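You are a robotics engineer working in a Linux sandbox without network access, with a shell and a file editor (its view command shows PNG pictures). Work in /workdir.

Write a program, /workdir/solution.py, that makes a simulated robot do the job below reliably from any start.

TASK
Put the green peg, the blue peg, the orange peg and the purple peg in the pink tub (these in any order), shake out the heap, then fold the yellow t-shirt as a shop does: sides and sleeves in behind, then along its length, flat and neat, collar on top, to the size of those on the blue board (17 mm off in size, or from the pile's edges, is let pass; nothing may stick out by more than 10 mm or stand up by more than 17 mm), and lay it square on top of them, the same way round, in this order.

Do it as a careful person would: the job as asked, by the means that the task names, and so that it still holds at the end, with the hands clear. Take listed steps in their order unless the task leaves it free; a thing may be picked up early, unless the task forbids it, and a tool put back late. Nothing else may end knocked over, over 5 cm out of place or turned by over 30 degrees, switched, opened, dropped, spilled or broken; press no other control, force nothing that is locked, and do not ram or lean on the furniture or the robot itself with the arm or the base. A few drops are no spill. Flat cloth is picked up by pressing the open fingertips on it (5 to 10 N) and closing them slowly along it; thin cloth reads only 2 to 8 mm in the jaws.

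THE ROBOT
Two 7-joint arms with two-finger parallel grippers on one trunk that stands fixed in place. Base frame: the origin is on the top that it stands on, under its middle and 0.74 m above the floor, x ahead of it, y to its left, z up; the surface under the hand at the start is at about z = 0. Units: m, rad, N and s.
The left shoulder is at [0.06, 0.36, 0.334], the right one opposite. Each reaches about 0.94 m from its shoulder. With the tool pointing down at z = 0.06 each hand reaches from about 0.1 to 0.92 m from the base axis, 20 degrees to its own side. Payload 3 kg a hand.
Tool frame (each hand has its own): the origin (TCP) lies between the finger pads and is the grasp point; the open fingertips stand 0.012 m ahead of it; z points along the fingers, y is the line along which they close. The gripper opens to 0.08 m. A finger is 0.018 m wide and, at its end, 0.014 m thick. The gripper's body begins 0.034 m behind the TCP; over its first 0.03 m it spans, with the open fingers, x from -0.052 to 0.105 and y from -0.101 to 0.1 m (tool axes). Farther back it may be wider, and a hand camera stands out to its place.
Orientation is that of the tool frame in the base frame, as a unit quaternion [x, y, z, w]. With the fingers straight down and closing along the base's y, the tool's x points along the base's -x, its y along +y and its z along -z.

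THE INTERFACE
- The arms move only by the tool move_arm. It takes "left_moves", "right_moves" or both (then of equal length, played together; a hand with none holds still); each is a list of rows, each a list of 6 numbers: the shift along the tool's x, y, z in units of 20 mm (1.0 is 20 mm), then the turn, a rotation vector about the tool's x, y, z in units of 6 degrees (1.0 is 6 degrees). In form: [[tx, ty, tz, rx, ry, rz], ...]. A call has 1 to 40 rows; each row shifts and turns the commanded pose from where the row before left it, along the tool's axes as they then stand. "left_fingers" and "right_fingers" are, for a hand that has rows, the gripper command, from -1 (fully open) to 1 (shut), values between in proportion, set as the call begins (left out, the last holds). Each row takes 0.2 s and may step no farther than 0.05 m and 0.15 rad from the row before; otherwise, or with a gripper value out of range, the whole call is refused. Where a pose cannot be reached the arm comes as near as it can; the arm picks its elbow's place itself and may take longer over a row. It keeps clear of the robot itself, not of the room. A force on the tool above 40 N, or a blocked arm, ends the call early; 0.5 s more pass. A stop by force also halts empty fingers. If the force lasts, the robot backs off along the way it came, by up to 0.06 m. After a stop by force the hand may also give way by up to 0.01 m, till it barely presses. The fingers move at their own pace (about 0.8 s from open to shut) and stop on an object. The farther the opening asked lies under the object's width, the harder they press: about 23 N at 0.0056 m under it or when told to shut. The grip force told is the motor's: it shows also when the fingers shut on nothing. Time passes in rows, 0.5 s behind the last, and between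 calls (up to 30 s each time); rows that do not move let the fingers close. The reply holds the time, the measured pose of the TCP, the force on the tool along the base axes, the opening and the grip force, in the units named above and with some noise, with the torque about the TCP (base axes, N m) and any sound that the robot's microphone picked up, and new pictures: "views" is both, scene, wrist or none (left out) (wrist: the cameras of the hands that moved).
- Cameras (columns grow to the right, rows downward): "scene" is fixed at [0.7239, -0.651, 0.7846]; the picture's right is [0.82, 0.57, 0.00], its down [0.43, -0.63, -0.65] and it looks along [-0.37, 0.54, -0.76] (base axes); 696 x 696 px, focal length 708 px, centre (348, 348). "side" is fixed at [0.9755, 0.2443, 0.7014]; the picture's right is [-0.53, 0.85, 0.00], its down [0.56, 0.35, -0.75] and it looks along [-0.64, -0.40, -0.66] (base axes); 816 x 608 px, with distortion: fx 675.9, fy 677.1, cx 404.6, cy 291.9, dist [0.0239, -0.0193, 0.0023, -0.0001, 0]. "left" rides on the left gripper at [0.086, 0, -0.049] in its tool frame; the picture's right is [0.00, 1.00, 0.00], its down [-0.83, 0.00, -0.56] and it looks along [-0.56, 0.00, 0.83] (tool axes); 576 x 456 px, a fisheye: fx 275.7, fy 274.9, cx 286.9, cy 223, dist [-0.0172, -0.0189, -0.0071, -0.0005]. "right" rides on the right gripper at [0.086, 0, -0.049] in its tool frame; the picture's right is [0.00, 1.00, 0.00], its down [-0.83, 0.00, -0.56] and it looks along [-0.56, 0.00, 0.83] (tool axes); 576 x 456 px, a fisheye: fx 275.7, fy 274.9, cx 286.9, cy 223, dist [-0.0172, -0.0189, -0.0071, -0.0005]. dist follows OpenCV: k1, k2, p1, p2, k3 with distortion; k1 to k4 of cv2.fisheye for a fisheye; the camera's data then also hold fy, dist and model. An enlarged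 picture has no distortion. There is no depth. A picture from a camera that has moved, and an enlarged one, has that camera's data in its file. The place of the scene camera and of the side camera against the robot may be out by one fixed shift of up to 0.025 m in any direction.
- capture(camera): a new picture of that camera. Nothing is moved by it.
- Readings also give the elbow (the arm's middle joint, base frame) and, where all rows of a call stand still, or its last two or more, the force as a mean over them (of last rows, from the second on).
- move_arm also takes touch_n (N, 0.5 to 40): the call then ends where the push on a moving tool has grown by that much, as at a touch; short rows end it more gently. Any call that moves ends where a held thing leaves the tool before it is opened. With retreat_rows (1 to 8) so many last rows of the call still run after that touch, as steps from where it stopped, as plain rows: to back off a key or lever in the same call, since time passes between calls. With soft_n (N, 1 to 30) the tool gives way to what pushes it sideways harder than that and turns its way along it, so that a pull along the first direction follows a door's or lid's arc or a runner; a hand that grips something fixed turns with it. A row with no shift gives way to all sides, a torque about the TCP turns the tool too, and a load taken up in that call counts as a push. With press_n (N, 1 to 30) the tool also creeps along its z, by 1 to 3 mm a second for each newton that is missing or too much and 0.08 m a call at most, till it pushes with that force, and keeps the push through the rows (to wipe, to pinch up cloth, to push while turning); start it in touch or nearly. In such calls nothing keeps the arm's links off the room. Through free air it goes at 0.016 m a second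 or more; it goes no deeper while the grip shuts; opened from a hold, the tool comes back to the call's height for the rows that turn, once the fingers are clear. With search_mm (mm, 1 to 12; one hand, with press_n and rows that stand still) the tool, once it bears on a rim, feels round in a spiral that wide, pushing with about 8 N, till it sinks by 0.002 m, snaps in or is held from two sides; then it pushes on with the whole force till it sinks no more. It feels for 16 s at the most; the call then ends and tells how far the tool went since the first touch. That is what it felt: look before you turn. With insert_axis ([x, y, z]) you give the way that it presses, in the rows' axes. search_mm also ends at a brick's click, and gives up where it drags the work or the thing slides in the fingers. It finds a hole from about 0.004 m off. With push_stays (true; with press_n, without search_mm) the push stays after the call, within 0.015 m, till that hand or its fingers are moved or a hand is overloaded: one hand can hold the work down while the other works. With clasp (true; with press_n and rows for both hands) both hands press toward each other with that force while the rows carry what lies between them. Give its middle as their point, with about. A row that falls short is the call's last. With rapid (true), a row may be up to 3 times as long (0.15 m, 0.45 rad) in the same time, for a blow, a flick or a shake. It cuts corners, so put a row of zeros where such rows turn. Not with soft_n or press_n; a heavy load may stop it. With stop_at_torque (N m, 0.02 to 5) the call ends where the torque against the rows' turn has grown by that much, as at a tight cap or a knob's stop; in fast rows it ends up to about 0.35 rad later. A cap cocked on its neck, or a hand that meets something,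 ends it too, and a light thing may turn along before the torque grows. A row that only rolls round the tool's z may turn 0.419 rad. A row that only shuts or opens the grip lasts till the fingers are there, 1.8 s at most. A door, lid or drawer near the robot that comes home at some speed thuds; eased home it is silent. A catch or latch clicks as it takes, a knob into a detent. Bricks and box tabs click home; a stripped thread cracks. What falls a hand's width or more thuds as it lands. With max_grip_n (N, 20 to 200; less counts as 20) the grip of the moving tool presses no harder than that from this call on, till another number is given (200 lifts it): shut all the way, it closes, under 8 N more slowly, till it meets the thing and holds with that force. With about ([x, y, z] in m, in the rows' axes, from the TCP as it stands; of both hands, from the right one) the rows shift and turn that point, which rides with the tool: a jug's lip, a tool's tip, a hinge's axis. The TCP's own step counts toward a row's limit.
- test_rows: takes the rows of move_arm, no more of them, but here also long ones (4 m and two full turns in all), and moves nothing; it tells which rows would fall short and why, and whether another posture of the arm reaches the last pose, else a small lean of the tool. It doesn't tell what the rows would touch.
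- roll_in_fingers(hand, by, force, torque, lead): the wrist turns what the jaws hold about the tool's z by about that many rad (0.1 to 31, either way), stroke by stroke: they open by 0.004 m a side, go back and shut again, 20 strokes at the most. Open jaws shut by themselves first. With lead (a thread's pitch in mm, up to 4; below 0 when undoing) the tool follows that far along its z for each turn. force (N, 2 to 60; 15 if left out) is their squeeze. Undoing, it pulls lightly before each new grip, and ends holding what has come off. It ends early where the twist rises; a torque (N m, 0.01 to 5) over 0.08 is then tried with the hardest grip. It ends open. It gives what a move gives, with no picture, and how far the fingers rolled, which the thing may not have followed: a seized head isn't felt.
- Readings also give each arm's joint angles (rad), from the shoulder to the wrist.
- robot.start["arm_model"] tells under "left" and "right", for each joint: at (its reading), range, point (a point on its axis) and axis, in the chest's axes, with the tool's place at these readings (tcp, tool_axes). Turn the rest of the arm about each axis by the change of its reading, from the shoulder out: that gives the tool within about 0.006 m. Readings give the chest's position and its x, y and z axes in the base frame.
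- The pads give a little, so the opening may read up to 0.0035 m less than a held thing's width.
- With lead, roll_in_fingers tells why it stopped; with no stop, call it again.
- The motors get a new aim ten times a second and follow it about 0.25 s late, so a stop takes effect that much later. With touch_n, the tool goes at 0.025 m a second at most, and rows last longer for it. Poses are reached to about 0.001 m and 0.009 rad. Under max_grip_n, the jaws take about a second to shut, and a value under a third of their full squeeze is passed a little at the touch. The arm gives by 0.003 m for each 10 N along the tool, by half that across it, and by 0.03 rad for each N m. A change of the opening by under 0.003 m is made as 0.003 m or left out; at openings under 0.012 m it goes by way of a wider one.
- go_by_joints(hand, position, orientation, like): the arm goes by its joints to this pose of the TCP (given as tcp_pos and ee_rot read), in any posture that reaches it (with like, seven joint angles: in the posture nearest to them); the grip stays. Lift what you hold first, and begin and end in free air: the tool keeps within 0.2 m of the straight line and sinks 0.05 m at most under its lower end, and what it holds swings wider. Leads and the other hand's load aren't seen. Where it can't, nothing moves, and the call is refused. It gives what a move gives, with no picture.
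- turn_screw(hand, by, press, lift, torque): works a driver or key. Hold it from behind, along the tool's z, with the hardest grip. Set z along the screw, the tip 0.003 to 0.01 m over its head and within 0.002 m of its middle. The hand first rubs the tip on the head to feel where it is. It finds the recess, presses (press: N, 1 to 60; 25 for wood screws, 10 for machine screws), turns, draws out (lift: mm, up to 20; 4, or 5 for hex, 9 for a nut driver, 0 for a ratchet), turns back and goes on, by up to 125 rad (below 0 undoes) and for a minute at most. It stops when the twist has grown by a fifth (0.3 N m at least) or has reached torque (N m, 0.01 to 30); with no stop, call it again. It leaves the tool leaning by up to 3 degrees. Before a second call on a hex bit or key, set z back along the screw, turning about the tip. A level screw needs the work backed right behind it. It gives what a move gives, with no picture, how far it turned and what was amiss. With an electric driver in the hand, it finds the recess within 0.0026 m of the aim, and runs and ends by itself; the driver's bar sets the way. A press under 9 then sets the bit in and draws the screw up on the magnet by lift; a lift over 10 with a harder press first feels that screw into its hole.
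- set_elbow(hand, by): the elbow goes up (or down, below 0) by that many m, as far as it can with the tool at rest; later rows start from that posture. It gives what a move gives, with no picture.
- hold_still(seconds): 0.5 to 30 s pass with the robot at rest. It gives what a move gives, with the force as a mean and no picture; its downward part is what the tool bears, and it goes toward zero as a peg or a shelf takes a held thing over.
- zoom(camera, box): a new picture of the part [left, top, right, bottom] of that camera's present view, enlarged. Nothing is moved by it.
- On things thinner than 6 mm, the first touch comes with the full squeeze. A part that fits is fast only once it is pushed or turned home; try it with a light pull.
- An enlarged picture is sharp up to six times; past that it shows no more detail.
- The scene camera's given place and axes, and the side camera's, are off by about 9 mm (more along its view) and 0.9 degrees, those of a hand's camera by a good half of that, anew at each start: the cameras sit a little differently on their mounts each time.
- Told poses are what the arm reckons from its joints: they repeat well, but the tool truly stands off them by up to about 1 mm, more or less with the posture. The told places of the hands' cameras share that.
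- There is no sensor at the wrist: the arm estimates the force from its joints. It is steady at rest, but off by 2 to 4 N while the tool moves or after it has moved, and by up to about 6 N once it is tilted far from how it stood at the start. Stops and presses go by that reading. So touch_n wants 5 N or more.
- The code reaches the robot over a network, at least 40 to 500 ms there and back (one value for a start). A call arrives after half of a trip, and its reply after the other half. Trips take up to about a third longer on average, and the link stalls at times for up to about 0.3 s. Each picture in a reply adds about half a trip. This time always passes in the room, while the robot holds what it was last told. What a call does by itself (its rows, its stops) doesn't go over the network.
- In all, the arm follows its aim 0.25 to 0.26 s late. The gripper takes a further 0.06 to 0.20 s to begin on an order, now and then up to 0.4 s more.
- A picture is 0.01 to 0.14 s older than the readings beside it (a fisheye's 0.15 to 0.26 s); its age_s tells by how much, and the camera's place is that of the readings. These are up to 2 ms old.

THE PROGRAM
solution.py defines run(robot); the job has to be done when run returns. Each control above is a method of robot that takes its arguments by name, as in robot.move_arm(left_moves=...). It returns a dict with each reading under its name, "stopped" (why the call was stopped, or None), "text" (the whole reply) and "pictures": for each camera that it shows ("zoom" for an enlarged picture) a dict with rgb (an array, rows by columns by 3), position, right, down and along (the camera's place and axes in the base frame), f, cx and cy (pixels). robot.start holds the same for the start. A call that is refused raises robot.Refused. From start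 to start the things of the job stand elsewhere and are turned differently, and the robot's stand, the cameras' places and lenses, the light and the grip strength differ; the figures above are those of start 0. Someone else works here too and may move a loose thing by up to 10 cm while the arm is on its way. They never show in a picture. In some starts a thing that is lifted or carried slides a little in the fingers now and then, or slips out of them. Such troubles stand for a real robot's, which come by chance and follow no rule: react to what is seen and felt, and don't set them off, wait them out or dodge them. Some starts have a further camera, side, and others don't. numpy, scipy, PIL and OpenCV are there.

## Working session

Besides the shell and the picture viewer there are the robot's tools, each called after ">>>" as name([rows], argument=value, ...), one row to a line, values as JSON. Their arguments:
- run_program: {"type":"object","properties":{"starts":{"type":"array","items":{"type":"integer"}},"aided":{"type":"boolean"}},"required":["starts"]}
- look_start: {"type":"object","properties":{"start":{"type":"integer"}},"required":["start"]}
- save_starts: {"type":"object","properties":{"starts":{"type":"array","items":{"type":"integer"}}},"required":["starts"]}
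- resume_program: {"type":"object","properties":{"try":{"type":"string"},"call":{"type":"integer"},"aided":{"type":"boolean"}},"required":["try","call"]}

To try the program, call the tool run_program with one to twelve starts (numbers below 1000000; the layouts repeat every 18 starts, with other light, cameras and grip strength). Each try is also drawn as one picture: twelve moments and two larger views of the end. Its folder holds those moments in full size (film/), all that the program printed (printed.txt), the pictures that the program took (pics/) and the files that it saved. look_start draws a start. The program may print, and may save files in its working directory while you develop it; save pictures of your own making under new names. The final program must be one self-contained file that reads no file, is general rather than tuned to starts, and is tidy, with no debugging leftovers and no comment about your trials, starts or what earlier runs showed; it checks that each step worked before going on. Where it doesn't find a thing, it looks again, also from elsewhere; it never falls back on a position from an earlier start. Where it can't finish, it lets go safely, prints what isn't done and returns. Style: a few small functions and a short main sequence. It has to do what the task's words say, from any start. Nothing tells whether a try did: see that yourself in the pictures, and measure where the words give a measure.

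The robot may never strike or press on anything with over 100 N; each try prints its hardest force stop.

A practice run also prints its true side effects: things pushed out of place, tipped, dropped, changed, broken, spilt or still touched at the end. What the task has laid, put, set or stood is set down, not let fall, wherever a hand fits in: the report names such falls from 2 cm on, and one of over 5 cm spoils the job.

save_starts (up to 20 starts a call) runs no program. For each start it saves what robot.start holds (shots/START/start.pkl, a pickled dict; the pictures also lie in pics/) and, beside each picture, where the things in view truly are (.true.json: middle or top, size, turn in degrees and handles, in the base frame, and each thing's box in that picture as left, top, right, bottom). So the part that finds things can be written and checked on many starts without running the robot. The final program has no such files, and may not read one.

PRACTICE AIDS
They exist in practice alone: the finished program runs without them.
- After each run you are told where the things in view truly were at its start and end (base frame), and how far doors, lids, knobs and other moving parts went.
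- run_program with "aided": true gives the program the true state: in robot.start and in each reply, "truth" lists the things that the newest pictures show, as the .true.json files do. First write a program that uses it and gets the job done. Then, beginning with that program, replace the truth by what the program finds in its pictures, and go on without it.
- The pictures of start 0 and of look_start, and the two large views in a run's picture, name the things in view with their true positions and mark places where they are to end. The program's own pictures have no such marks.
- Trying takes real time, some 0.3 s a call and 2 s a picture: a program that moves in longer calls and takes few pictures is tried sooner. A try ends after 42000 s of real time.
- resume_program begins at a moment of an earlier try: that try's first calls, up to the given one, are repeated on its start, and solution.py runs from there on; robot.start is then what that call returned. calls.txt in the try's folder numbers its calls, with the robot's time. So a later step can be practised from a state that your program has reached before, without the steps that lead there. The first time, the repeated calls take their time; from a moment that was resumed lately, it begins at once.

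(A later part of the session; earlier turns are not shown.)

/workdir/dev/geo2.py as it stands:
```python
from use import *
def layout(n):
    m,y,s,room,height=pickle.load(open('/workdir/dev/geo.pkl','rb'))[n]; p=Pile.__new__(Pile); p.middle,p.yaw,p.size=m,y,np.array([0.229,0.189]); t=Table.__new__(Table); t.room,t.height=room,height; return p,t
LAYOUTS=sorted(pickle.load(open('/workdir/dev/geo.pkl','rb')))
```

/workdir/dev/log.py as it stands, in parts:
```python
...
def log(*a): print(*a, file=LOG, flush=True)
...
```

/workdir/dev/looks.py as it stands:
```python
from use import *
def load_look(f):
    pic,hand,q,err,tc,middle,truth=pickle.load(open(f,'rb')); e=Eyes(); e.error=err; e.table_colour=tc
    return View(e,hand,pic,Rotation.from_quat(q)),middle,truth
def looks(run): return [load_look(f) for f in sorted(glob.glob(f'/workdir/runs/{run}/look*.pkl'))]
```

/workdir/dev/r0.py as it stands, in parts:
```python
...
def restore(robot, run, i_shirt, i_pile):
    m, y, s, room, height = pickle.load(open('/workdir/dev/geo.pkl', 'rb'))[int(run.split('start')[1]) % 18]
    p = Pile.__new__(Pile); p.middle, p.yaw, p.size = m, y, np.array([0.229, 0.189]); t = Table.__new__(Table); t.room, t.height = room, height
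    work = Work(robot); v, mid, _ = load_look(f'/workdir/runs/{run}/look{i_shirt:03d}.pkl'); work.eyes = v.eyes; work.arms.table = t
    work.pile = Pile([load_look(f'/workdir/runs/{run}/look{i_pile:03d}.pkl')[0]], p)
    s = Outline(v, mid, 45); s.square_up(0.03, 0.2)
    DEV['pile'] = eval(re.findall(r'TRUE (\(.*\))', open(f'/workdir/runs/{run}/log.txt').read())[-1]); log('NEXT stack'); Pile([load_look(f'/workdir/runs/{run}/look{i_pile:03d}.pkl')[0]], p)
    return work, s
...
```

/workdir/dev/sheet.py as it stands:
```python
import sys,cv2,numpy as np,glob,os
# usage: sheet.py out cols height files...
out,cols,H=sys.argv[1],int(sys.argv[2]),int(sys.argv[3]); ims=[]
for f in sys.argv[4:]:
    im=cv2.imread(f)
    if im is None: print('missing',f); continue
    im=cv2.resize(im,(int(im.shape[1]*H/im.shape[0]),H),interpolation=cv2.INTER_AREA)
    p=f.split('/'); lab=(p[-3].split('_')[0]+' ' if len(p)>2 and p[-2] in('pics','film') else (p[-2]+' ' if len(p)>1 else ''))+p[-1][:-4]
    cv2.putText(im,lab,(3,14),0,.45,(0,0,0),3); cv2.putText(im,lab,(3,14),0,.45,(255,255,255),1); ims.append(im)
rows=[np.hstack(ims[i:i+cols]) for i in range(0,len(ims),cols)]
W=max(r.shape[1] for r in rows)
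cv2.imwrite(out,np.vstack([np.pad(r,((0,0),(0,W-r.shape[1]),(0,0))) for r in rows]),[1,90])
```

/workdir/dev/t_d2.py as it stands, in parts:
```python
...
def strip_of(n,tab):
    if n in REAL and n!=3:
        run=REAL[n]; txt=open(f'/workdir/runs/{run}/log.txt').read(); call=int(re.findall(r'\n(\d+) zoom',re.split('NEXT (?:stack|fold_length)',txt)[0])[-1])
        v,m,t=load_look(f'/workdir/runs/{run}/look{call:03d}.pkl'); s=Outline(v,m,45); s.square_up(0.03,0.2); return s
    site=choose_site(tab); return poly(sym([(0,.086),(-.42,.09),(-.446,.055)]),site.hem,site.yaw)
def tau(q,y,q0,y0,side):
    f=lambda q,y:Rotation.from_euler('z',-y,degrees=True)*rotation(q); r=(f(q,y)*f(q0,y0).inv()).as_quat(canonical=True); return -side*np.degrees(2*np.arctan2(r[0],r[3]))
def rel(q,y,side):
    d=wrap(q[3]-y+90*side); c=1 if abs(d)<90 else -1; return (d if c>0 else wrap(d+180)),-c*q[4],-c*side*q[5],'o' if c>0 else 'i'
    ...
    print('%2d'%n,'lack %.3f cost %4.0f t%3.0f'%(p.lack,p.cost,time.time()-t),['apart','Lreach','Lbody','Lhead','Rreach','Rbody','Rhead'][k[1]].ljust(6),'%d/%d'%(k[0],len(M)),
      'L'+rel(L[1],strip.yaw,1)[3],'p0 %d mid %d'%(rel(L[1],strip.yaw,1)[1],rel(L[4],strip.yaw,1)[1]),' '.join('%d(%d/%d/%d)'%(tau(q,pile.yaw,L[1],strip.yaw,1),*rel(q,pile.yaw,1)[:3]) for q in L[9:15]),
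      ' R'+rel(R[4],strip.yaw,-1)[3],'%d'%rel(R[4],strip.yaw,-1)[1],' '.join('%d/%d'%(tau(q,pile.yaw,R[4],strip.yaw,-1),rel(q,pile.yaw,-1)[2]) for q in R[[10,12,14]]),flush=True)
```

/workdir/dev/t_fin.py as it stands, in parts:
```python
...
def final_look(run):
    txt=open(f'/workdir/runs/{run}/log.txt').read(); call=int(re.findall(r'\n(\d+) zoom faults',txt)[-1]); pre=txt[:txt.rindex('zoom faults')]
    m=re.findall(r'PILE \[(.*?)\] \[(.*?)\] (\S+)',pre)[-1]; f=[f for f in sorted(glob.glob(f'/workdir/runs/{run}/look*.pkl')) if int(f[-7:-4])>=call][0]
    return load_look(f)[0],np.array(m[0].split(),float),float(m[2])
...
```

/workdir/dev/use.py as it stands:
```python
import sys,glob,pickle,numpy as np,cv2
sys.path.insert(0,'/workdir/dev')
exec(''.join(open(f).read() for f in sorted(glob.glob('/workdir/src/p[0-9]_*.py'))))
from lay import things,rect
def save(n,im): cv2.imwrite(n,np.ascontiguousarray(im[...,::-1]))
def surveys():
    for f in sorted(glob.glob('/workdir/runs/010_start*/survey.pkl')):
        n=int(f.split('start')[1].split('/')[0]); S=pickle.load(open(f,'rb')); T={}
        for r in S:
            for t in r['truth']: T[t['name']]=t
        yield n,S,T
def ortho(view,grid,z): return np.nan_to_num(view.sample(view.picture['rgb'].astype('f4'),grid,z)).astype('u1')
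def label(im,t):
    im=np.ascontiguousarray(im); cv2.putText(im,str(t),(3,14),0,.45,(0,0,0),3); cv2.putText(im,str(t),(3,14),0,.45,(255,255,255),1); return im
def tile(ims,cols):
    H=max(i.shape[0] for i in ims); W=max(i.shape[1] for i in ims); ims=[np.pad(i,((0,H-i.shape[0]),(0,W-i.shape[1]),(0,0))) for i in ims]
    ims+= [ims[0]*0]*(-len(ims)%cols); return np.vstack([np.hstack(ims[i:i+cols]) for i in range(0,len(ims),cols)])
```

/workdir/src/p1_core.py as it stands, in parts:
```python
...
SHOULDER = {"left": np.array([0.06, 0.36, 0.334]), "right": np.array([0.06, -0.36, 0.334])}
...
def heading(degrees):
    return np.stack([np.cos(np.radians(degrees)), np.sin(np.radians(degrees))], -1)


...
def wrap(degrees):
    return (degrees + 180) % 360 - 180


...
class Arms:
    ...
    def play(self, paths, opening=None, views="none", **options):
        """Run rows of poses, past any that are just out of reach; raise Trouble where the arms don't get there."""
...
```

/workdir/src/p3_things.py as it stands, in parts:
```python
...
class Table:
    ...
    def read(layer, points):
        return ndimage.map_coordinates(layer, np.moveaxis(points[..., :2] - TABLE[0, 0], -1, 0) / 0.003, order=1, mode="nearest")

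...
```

View /workdir/runs/028_start289/film.png

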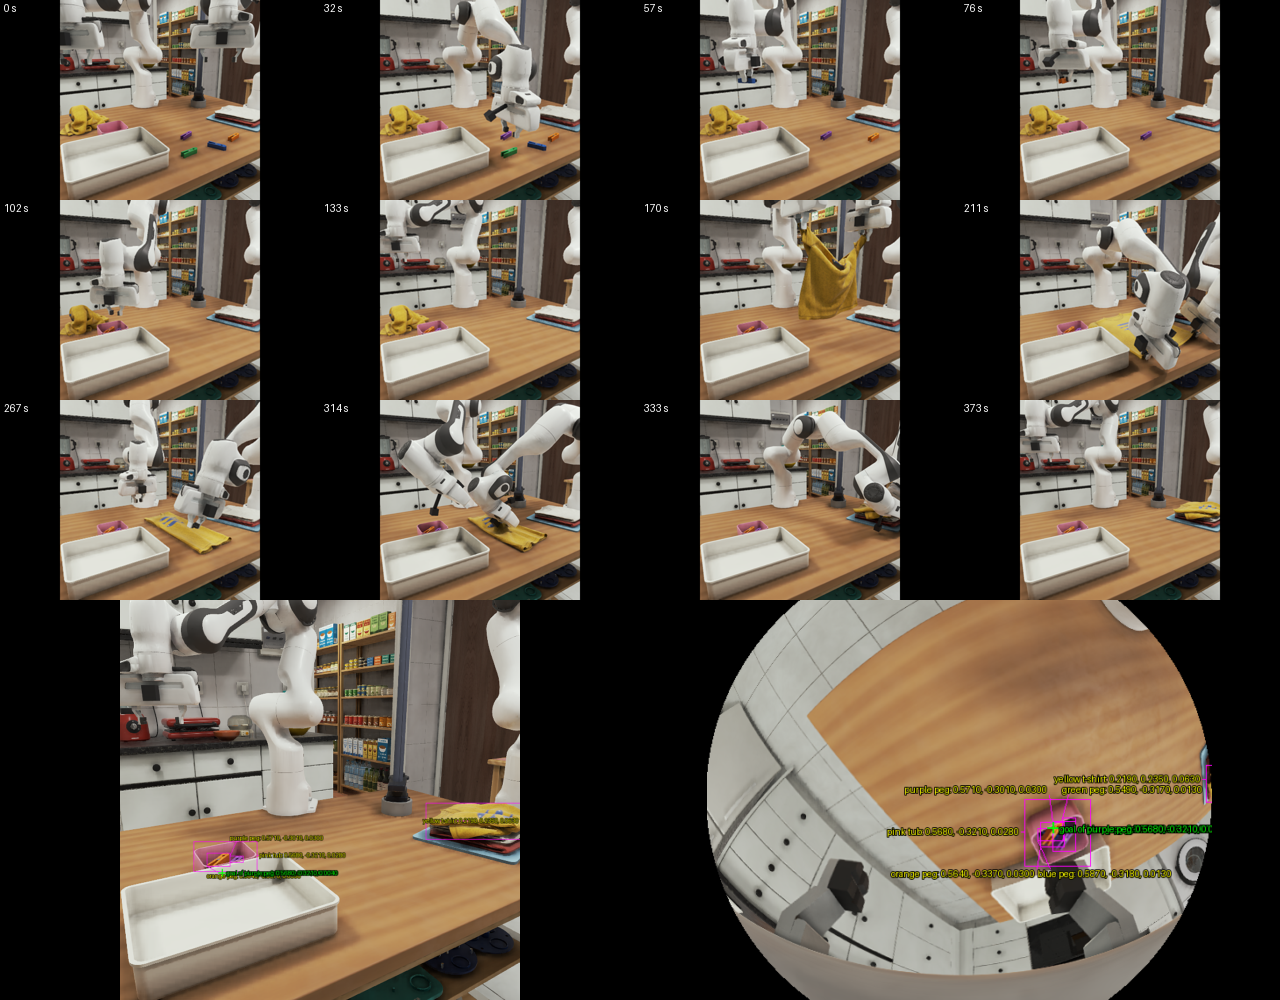

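```bash
cd /workdir; cat > dev/t_plan.py <<'EOF'
from use import *
from t_d2 import tau,rel
import re
for run in sys.argv[1:]:
    txt=open(f'/workdir/runs/{run}/log.txt').read(); t=txt[txt.rindex('NEXT stack'):]
    m=re.search(r'PLAN (#\d+ lack \S+ cost \S+).*\n\s+left (.*)\n\s+right (.*)',t); L,R=np.array(eval(m[2])),np.array(eval(m[3]))
    p=re.findall(r'PILE \[(.*?)\] \[(.*?)\] (\S+)',t[:m.start()])[-1]; c,y=np.array(p[0].split(),float),float(p[2]); sy=wrap(L[1,3]+90); ax=heading(np.array([y,y+90]))
    print(run,m[1],'base',((SHOULDER['left'][:2]-c)@ax.T).round(3),'yaw',y,re.findall(r"short by [\d.]+ m|every row",t[:m.start()]))
    print('   L p0 %d'%rel(L[1],sy,1)[1],' '.join('%d(%d/%d/%d)'%(tau(q,y,L[1],sy,1),*rel(q,y,1)[:3]) for q in L[9:16]))
    print('   R'+rel(R[4],sy,-1)[3],'%d'%rel(R[4],sy,-1)[1],' '.join('%d(%d/%d/%d)'%(tau(q,y,R[4],sy,-1),*rel(q,y,-1)[:3]) for q in R[9:16]))
    print('   gaps',re.findall(r'stack/(?:nip/shut|follow|lay_down/follow)/play.*',t[:t.index('pat/follow')]).__len__(),[re.findall(r'\| ([lr])\d+ .*? (g[\d.]+ [\d.]+)',l) for l in t.split('\n') if re.search('nip/shut|stack/follow|lay_down',l)])
EOF
cd dev; python3 t_plan.py 028_start{289,293,299,300,302,303}; P=../runs/028_start299/pics; python3 sheet.py v/b.jpg 3 420 $P/144_scene.png $P/144_left.png $P/144_right.png $P/145_scene.png $P/145_left.png $P/145_right.png $P/146_scene.png $P/146_left.png $P/146_right.png
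```

```text
028_start289 #4 lack 0.003 cost 89 base [0.055 0.196] yaw 61.3 ['short by 0.003 m', 'short by 0.004 m', 'every row']
   L p0 -42 29(-3/-12/4) 26(-7/-16/-6) 14(-20/-30/-15) -12(0/-55/41) 1(-9/-37/45) 7(-6/-33/37) 15(-3/-26/37)
   Ro 24 50(0/75/-1) 53(0/78/-3) 53(-4/78/-21) 53(-8/78/-21) 54(-13/78/5) 36(-17/59/17) 34(-12/57/26)
   gaps 6 [[('l', 'g0.0063 15.6')], [('l', 'g0.0059 14.9'), ('r', 'g0.0549 0.0')], [('r', 'g0.0059 18.3')], [('l', 'g0.0059 14.4'), ('r', 'g0.0056 18.2')], [('l', 'g0.0056 13.7'), ('r', 'g0.0053 17.7')], [('l', 'g0.0196 0.0'), ('r', 'g0.0203 0.1')]]
028_start293 #1 lack 0.000 cost 12 base [-0.393 -0.222] yaw -18.4 ['every row']
   L p0 -42 32(0/-10/30) 32(0/-10/30) 32(0/-10/30) 25(0/-17/28) 21(1/-21/27) 22(4/-21/28) 19(3/-23/27)
   Ro 24 35(0/60/0) 35(0/60/0) 35(0/60/0) 28(0/53/10) 24(0/48/17) 21(-2/45/22) 25(-6/49/16)
   gaps 6 [[('l', 'g0.0075 14.2')], [('l', 'g0.0074 14.0'), ('r', 'g0.055 0.0')], [('r', 'g0.0078 8.6')], [('l', 'g0.0072 13.6'), ('r', 'g0.0074 7.5')], [('l', 'g0.0072 13.5'), ('r', 'g0.0073 7.0')], [('l', 'g0.0202 0.1'), ('r', 'g0.0203 0.2')]]
028_start299 #1 lack 0.000 cost 45 base [0.093 0.2  ] yaw 69.8 ['every row']
   L p0 -43 33(0/-10/5) 32(0/-10/-9) 24(-1/-19/-22) -17(6/-61/24) -10(9/-55/26) -2(8/-47/27) 2(-1/-40/34)
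   Ro 22 38(0/60/-9) 38(0/60/-13) 49(0/71/-31) 50(-1/73/-36) 43(-11/66/-18) 40(-13/63/-1) 38(-15/60/2)
   gaps 8 [[('l', 'g0.0063 15.0')], [('l', 'g0.006 15.2'), ('r', 'g0.0549 0.0')], [('r', 'g0.0075 5.7')], [('r', 'g0.0075 5.9')], [('r', 'g0.0075 5.9')], [('l', 'g0.006 14.4'), ('r', 'g0.0063 2.5')], [('l', 'g0.0057 13.7'), ('r', 'g0.0039 22.7')], [('l', 'g0.0198 0.0'), ('r', 'g0.0198 0.0')]]
028_start300 #1 lack 0.000 cost 33 base [-0.024  0.233] yaw 41.2 ['every row']
   L p0 -43 28(-6/-13/28) 17(-14/-21/38) 16(-14/-21/46) 16(-2/-26/37) 20(0/-23/30) 22(3/-21/29) 23(3/-20/28)
   Ro 24 36(0/60/0) 36(0/60/0) 36(0/60/0) 32(-1/56/7) 27(-3/51/16) 21(-2/45/23) 21(-2/45/23)
   gaps 6 [[('l', 'g0.0055 28.0')], [('l', 'g0.0054 27.1'), ('r', 'g0.0548 0.0')], [('r', 'g0.0049 27.1')], [('l', 'g0.0053 26.8'), ('r', 'g0.0048 27.5')], [('l', 'g0.0052 26.0'), ('r', 'g0.0048 26.5')], [('l', 'g0.0202 0.1'), ('r', 'g0.0198 0.1')]]
028_start302 #1 lack 0.003 cost 45 base [0.032 0.212] yaw 42.3 ['every row']
   L p0 -43 35(-1/-8/-18) 35(-1/-8/-15) 24(3/-18/-27) 3(-6/-41/-31) 0(7/-43/17) 9(4/-35/31) 17(1/-26/26)
   Ro 24 50(0/74/0) 50(0/74/0) 51(0/75/0) 53(0/78/13) 54(-9/78/13) 35(-10/59/17) 34(-2/58/23)
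   gaps 6 [[('l', 'g0.0059 24.9')], [('l', 'g0.0057 24.7'), ('r', 'g0.0548 0.1')], [('r', 'g0.0055 24.1')], [('l', 'g0.0057 24.1'), ('r', 'g0.0055 23.8')], [('l', 'g0.0055 22.6'), ('r', 'g0.0053 23.7')], [('l', 'g0.0205 0.1'), ('r', 'g0.0202 0.1')]]
028_start303 #1 lack 0.003 cost 33 base [0.071 0.223] yaw 69.6 ['every row']
   L p0 -43 32(0/-10/-30) 32(0/-10/-30) 33(0/-10/-30) 10(-6/-34/-21) 2(-6/-40/3) 6(12/-40/39) 14(4/-30/33)
   Ro 24 36(0/60/0) 36(0/60/0) 36(0/60/0) 34(0/59/12) 54(-8/78/14) 29(-9/52/20) 19(-9/43/14)
   gaps 6 [[('l', 'g0.0063 27.8')], [('l', 'g0.0061 27.1'), ('r', 'g0.0547 0.1')], [('r', 'g0.0054 24.4')], [('l', 'g0.0059 26.4'), ('r', 'g0.0052 24.0')], [('l', 'g0.0056 25.7'), ('r', 'g0.005 23.9')], [('l', 'g0.0196 0.0'), ('r', 'g0.0202 0.1')]]
```

View /workdir/dev/v/b.jpg

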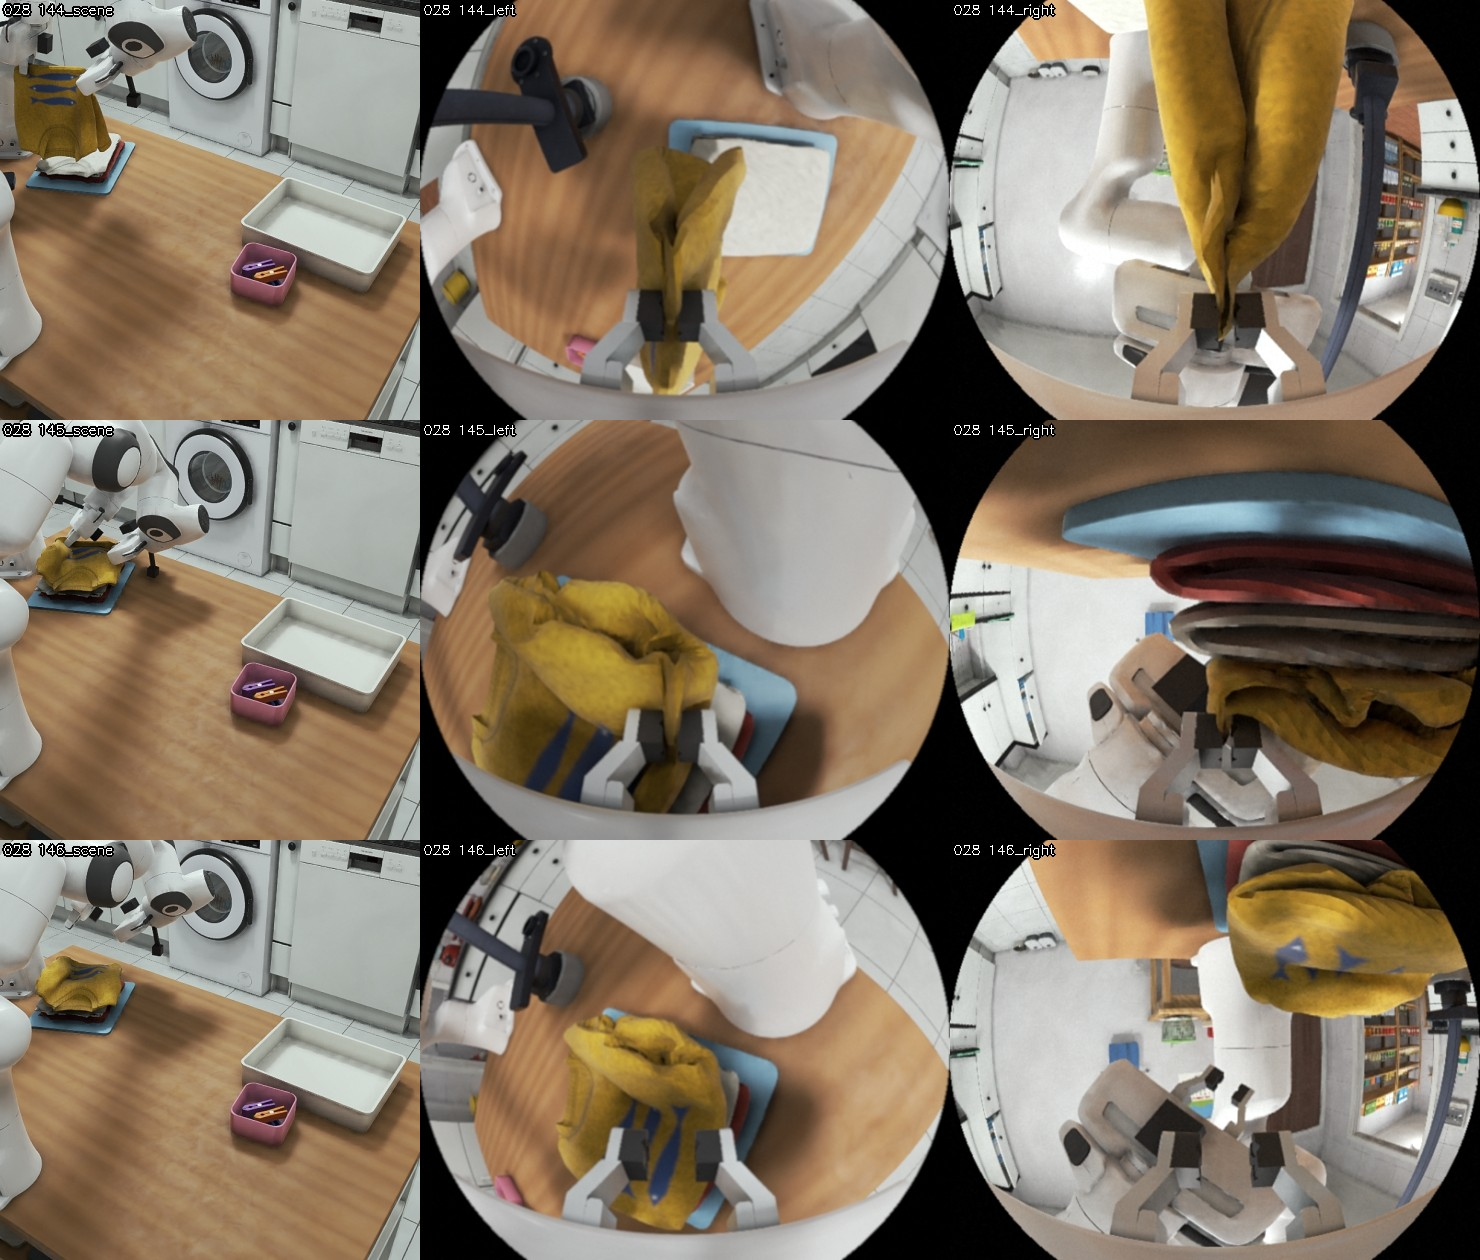

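```bash
cd /workdir/dev; F=""; for s in 289 302 303 300; do P=../runs/028_start$s/pics; n=$(ls $P/*_scene.png | tail -2 | head -1 | sed 's/.*\///; s/_.*//'); m=$(printf "%03d" $((10#$n-1))); k=$(printf "%03d" $((10#$n+1))); F="$F $P/${m}_left.png $P/${n}_left.png $P/${k}_left.png"; done; python3 sheet.py v/b.jpg 3 360 $F
cd ..; for s in 289 293 299 300 302 303; do echo == $s; grep "nip/shut" runs/028_start$s/log.txt | python3 -c "
import sys,re
for l in sys.stdin: print('  ',l.split()[0],l.split()[2].split('/')[0],re.search('t=\S+',l)[0],[(h,F.split(',')[-1],g,f) for h,F,g,f in re.findall(r'\| ([lr])\d+ .*? F\[(.*?)\] g(\S+) (\S+)',l)])"; done
```

```text
== 289
   49 pinch t=140.5 [('r', ' 4.7', '0.0049', '21.9')]
   57 pinch t=165.1 [('l', ' 0.3', '0.0049', '22.4'), ('r', ' 3.7', '0.0042', '7.3')]
   70 pinch t=199.7 [('l', ' 4.3', '0.0028', '22.1'), ('r', ' 2.6', '0.0024', '22.0')]
   80 pinch t=232.8 [('l', ' 4.2', '0.0038', '21.9'), ('r', ' 3.3', '0.0042', '5.2')]
   81 pinch t=234.0 [('l', ' 4.2', '0.0038', '21.9'), ('r', ' 3.3', '0.0042', '5.6')]
   82 pinch t=235.3 [('l', ' 4.2', '0.0038', '21.9'), ('r', ' 3.4', '0.0042', '5.6')]
   90 pinch t=261.0 [('l', ' 5.0', '0.0038', '22.1'), ('r', ' 3.1', '0.0042', '7.8')]
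   106 stack t=314.5 [('l', ' 9.8', '0.0063', '15.6')]
   109 stack t=322.4 [('r', ' 4.5', '0.0059', '18.3')]
== 293
   48 pinch t=145.5 [('l', ' 3.2', '0.0048', '20.0')]
   56 pinch t=166.5 [('l', ' 0.1', '0.0044', '19.8'), ('r', ' 5.5', '0.0035', '20.7')]
   69 pinch t=202.3 [('l', ' 3.8', '0.0022', '19.8'), ('r', ' 2.1', '0.0025', '19.7')]
   79 pinch t=240.4 [('l', ' 4.5', '0.0048', '6.0'), ('r', ' 3.3', '0.0044', '5.5')]
   80 pinch t=241.8 [('l', ' 4.5', '0.0048', '6.1'), ('r', ' 3.3', '0.0044', '5.7')]
   81 pinch t=243.2 [('l', ' 4.5', '0.0048', '6.0'), ('r', ' 3.3', '0.0044', '5.7')]
   89 pinch t=273.4 [('l', ' 4.7', '0.004', '19.6'), ('r', ' 4.5', '0.0047', '6.5')]
   105 stack t=324.3 [('l', ' 8.0', '0.0075', '14.2')]
   108 stack t=336.3 [('r', ' 5.2', '0.0078', '8.6')]
== 299
   51 pinch t=155.4 [('r', ' 4.6', '0.0051', '22.9')]
   60 pinch t=185.9 [('l', ' 2.1', '0.0051', '23.0'), ('r', ' 6.1', '0.0048', '4.5')]
   61 pinch t=187.4 [('l', ' 2.2', '0.0051', '22.7'), ('r', ' 6.1', '0.0048', '4.7')]
   62 pinch t=188.8 [('l', ' 2.3', '0.0051', '23.0'), ('r', ' 6.1', '0.0048', '4.2')]
   76 pinch t=229.9 [('l', ' 0.9', '0.0027', '23.5'), ('r', ' 5.0', '0.0024', '22.8')]
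   86 pinch t=268.4 [('l', ' 6.6', '0.0039', '23.0'), ('r', ' 2.4', '0.0045', '7.4')]
   95 pinch t=298.2 [('l', ' 5.7', '0.0036', '22.8'), ('r', ' 4.5', '0.0039', '22.6')]
   105 stack t=335.6 [('l', ' 13.8', '0.0063', '15.0')]
   108 stack t=347.3 [('r', ' 10.9', '0.0075', '5.7')]
   109 stack t=349.1 [('r', ' 10.9', '0.0075', '5.9')]
   110 stack t=350.8 [('r', ' 10.9', '0.0075', '5.9')]
== 300
   49 pinch t=161.0 [('r', ' 7.1', '0.0043', '28.9')]
   57 pinch t=186.5 [('l', ' 0.9', '0.0043', '28.5'), ('r', ' 4.7', '0.0039', '26.4')]
   72 pinch t=234.1 [('l', ' 4.2', '0.0027', '27.5'), ('r', ' 4.0', '0.0022', '24.5')]
   82 pinch t=271.7 [('l', ' 5.4', '0.0034', '22.9'), ('r', ' 6.7', '0.0036', '22.5')]
   90 pinch t=299.3 [('l', ' 6.4', '0.0036', '23.8'), ('r', ' 4.1', '0.0039', '28.3')]
   100 stack t=340.7 [('l', ' 9.9', '0.0055', '28.0')]
   103 stack t=351.3 [('r', ' 5.9', '0.0049', '27.1')]
== 302
   48 pinch t=149.7 [('r', ' 5.2', '0.0044', '24.4')]
   57 pinch t=177.7 [('l', ' 0.7', '0.0046', '24.2'), ('r', ' 6.5', '0.0042', '24.5')]
   72 pinch t=222.3 [('l', ' 2.5', '0.0029', '24.4'), ('r', ' 6.9', '0.0024', '24.1')]
   82 pinch t=261.4 [('l', ' 5.2', '0.0035', '23.7'), ('r', ' 5.8', '0.0037', '24.2')]
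   90 pinch t=293.8 [('l', ' 6.0', '0.0035', '23.6'), ('r', ' 3.4', '0.0037', '24.3')]
   100 stack t=334.8 [('l', ' 10.1', '0.0059', '24.9')]
   103 stack t=344.2 [('r', ' 13.1', '0.0055', '24.1')]
== 303
   49 pinch t=141.2 [('r', ' 5.0', '0.0049', '24.8')]
   58 pinch t=166.5 [('l', ' 5.9', '0.0049', '25.9'), ('r', ' 3.8', '0.0034', '27.3')]
   72 pinch t=203.8 [('l', ' 5.1', '0.0027', '29.9'), ('r', ' 3.7', '0.0022', '30.2')]
   82 pinch t=238.5 [('l', ' 4.5', '0.0038', '27.6'), ('r', ' 3.4', '0.0038', '29.0')]
   91 pinch t=264.8 [('l', ' 5.8', '0.0038', '28.4'), ('r', ' 1.0', '0.0038', '28.1')]
   101 stack t=304.2 [('l', ' 10.2', '0.0063', '27.8')]
   104 stack t=311.9 [('r', ' 3.0', '0.0054', '24.4')]<string>:3: SyntaxWarning: invalid escape sequence '\S'
<string>:3: SyntaxWarning: invalid escape sequence '\S'
<string>:3: SyntaxWarning: invalid escape sequence '\S'
<string>:3: SyntaxWarning: invalid escape sequence '\S'
<string>:3: SyntaxWarning: invalid escape sequence '\S'
<string>:3: SyntaxWarning: invalid escape sequence '\S'
```

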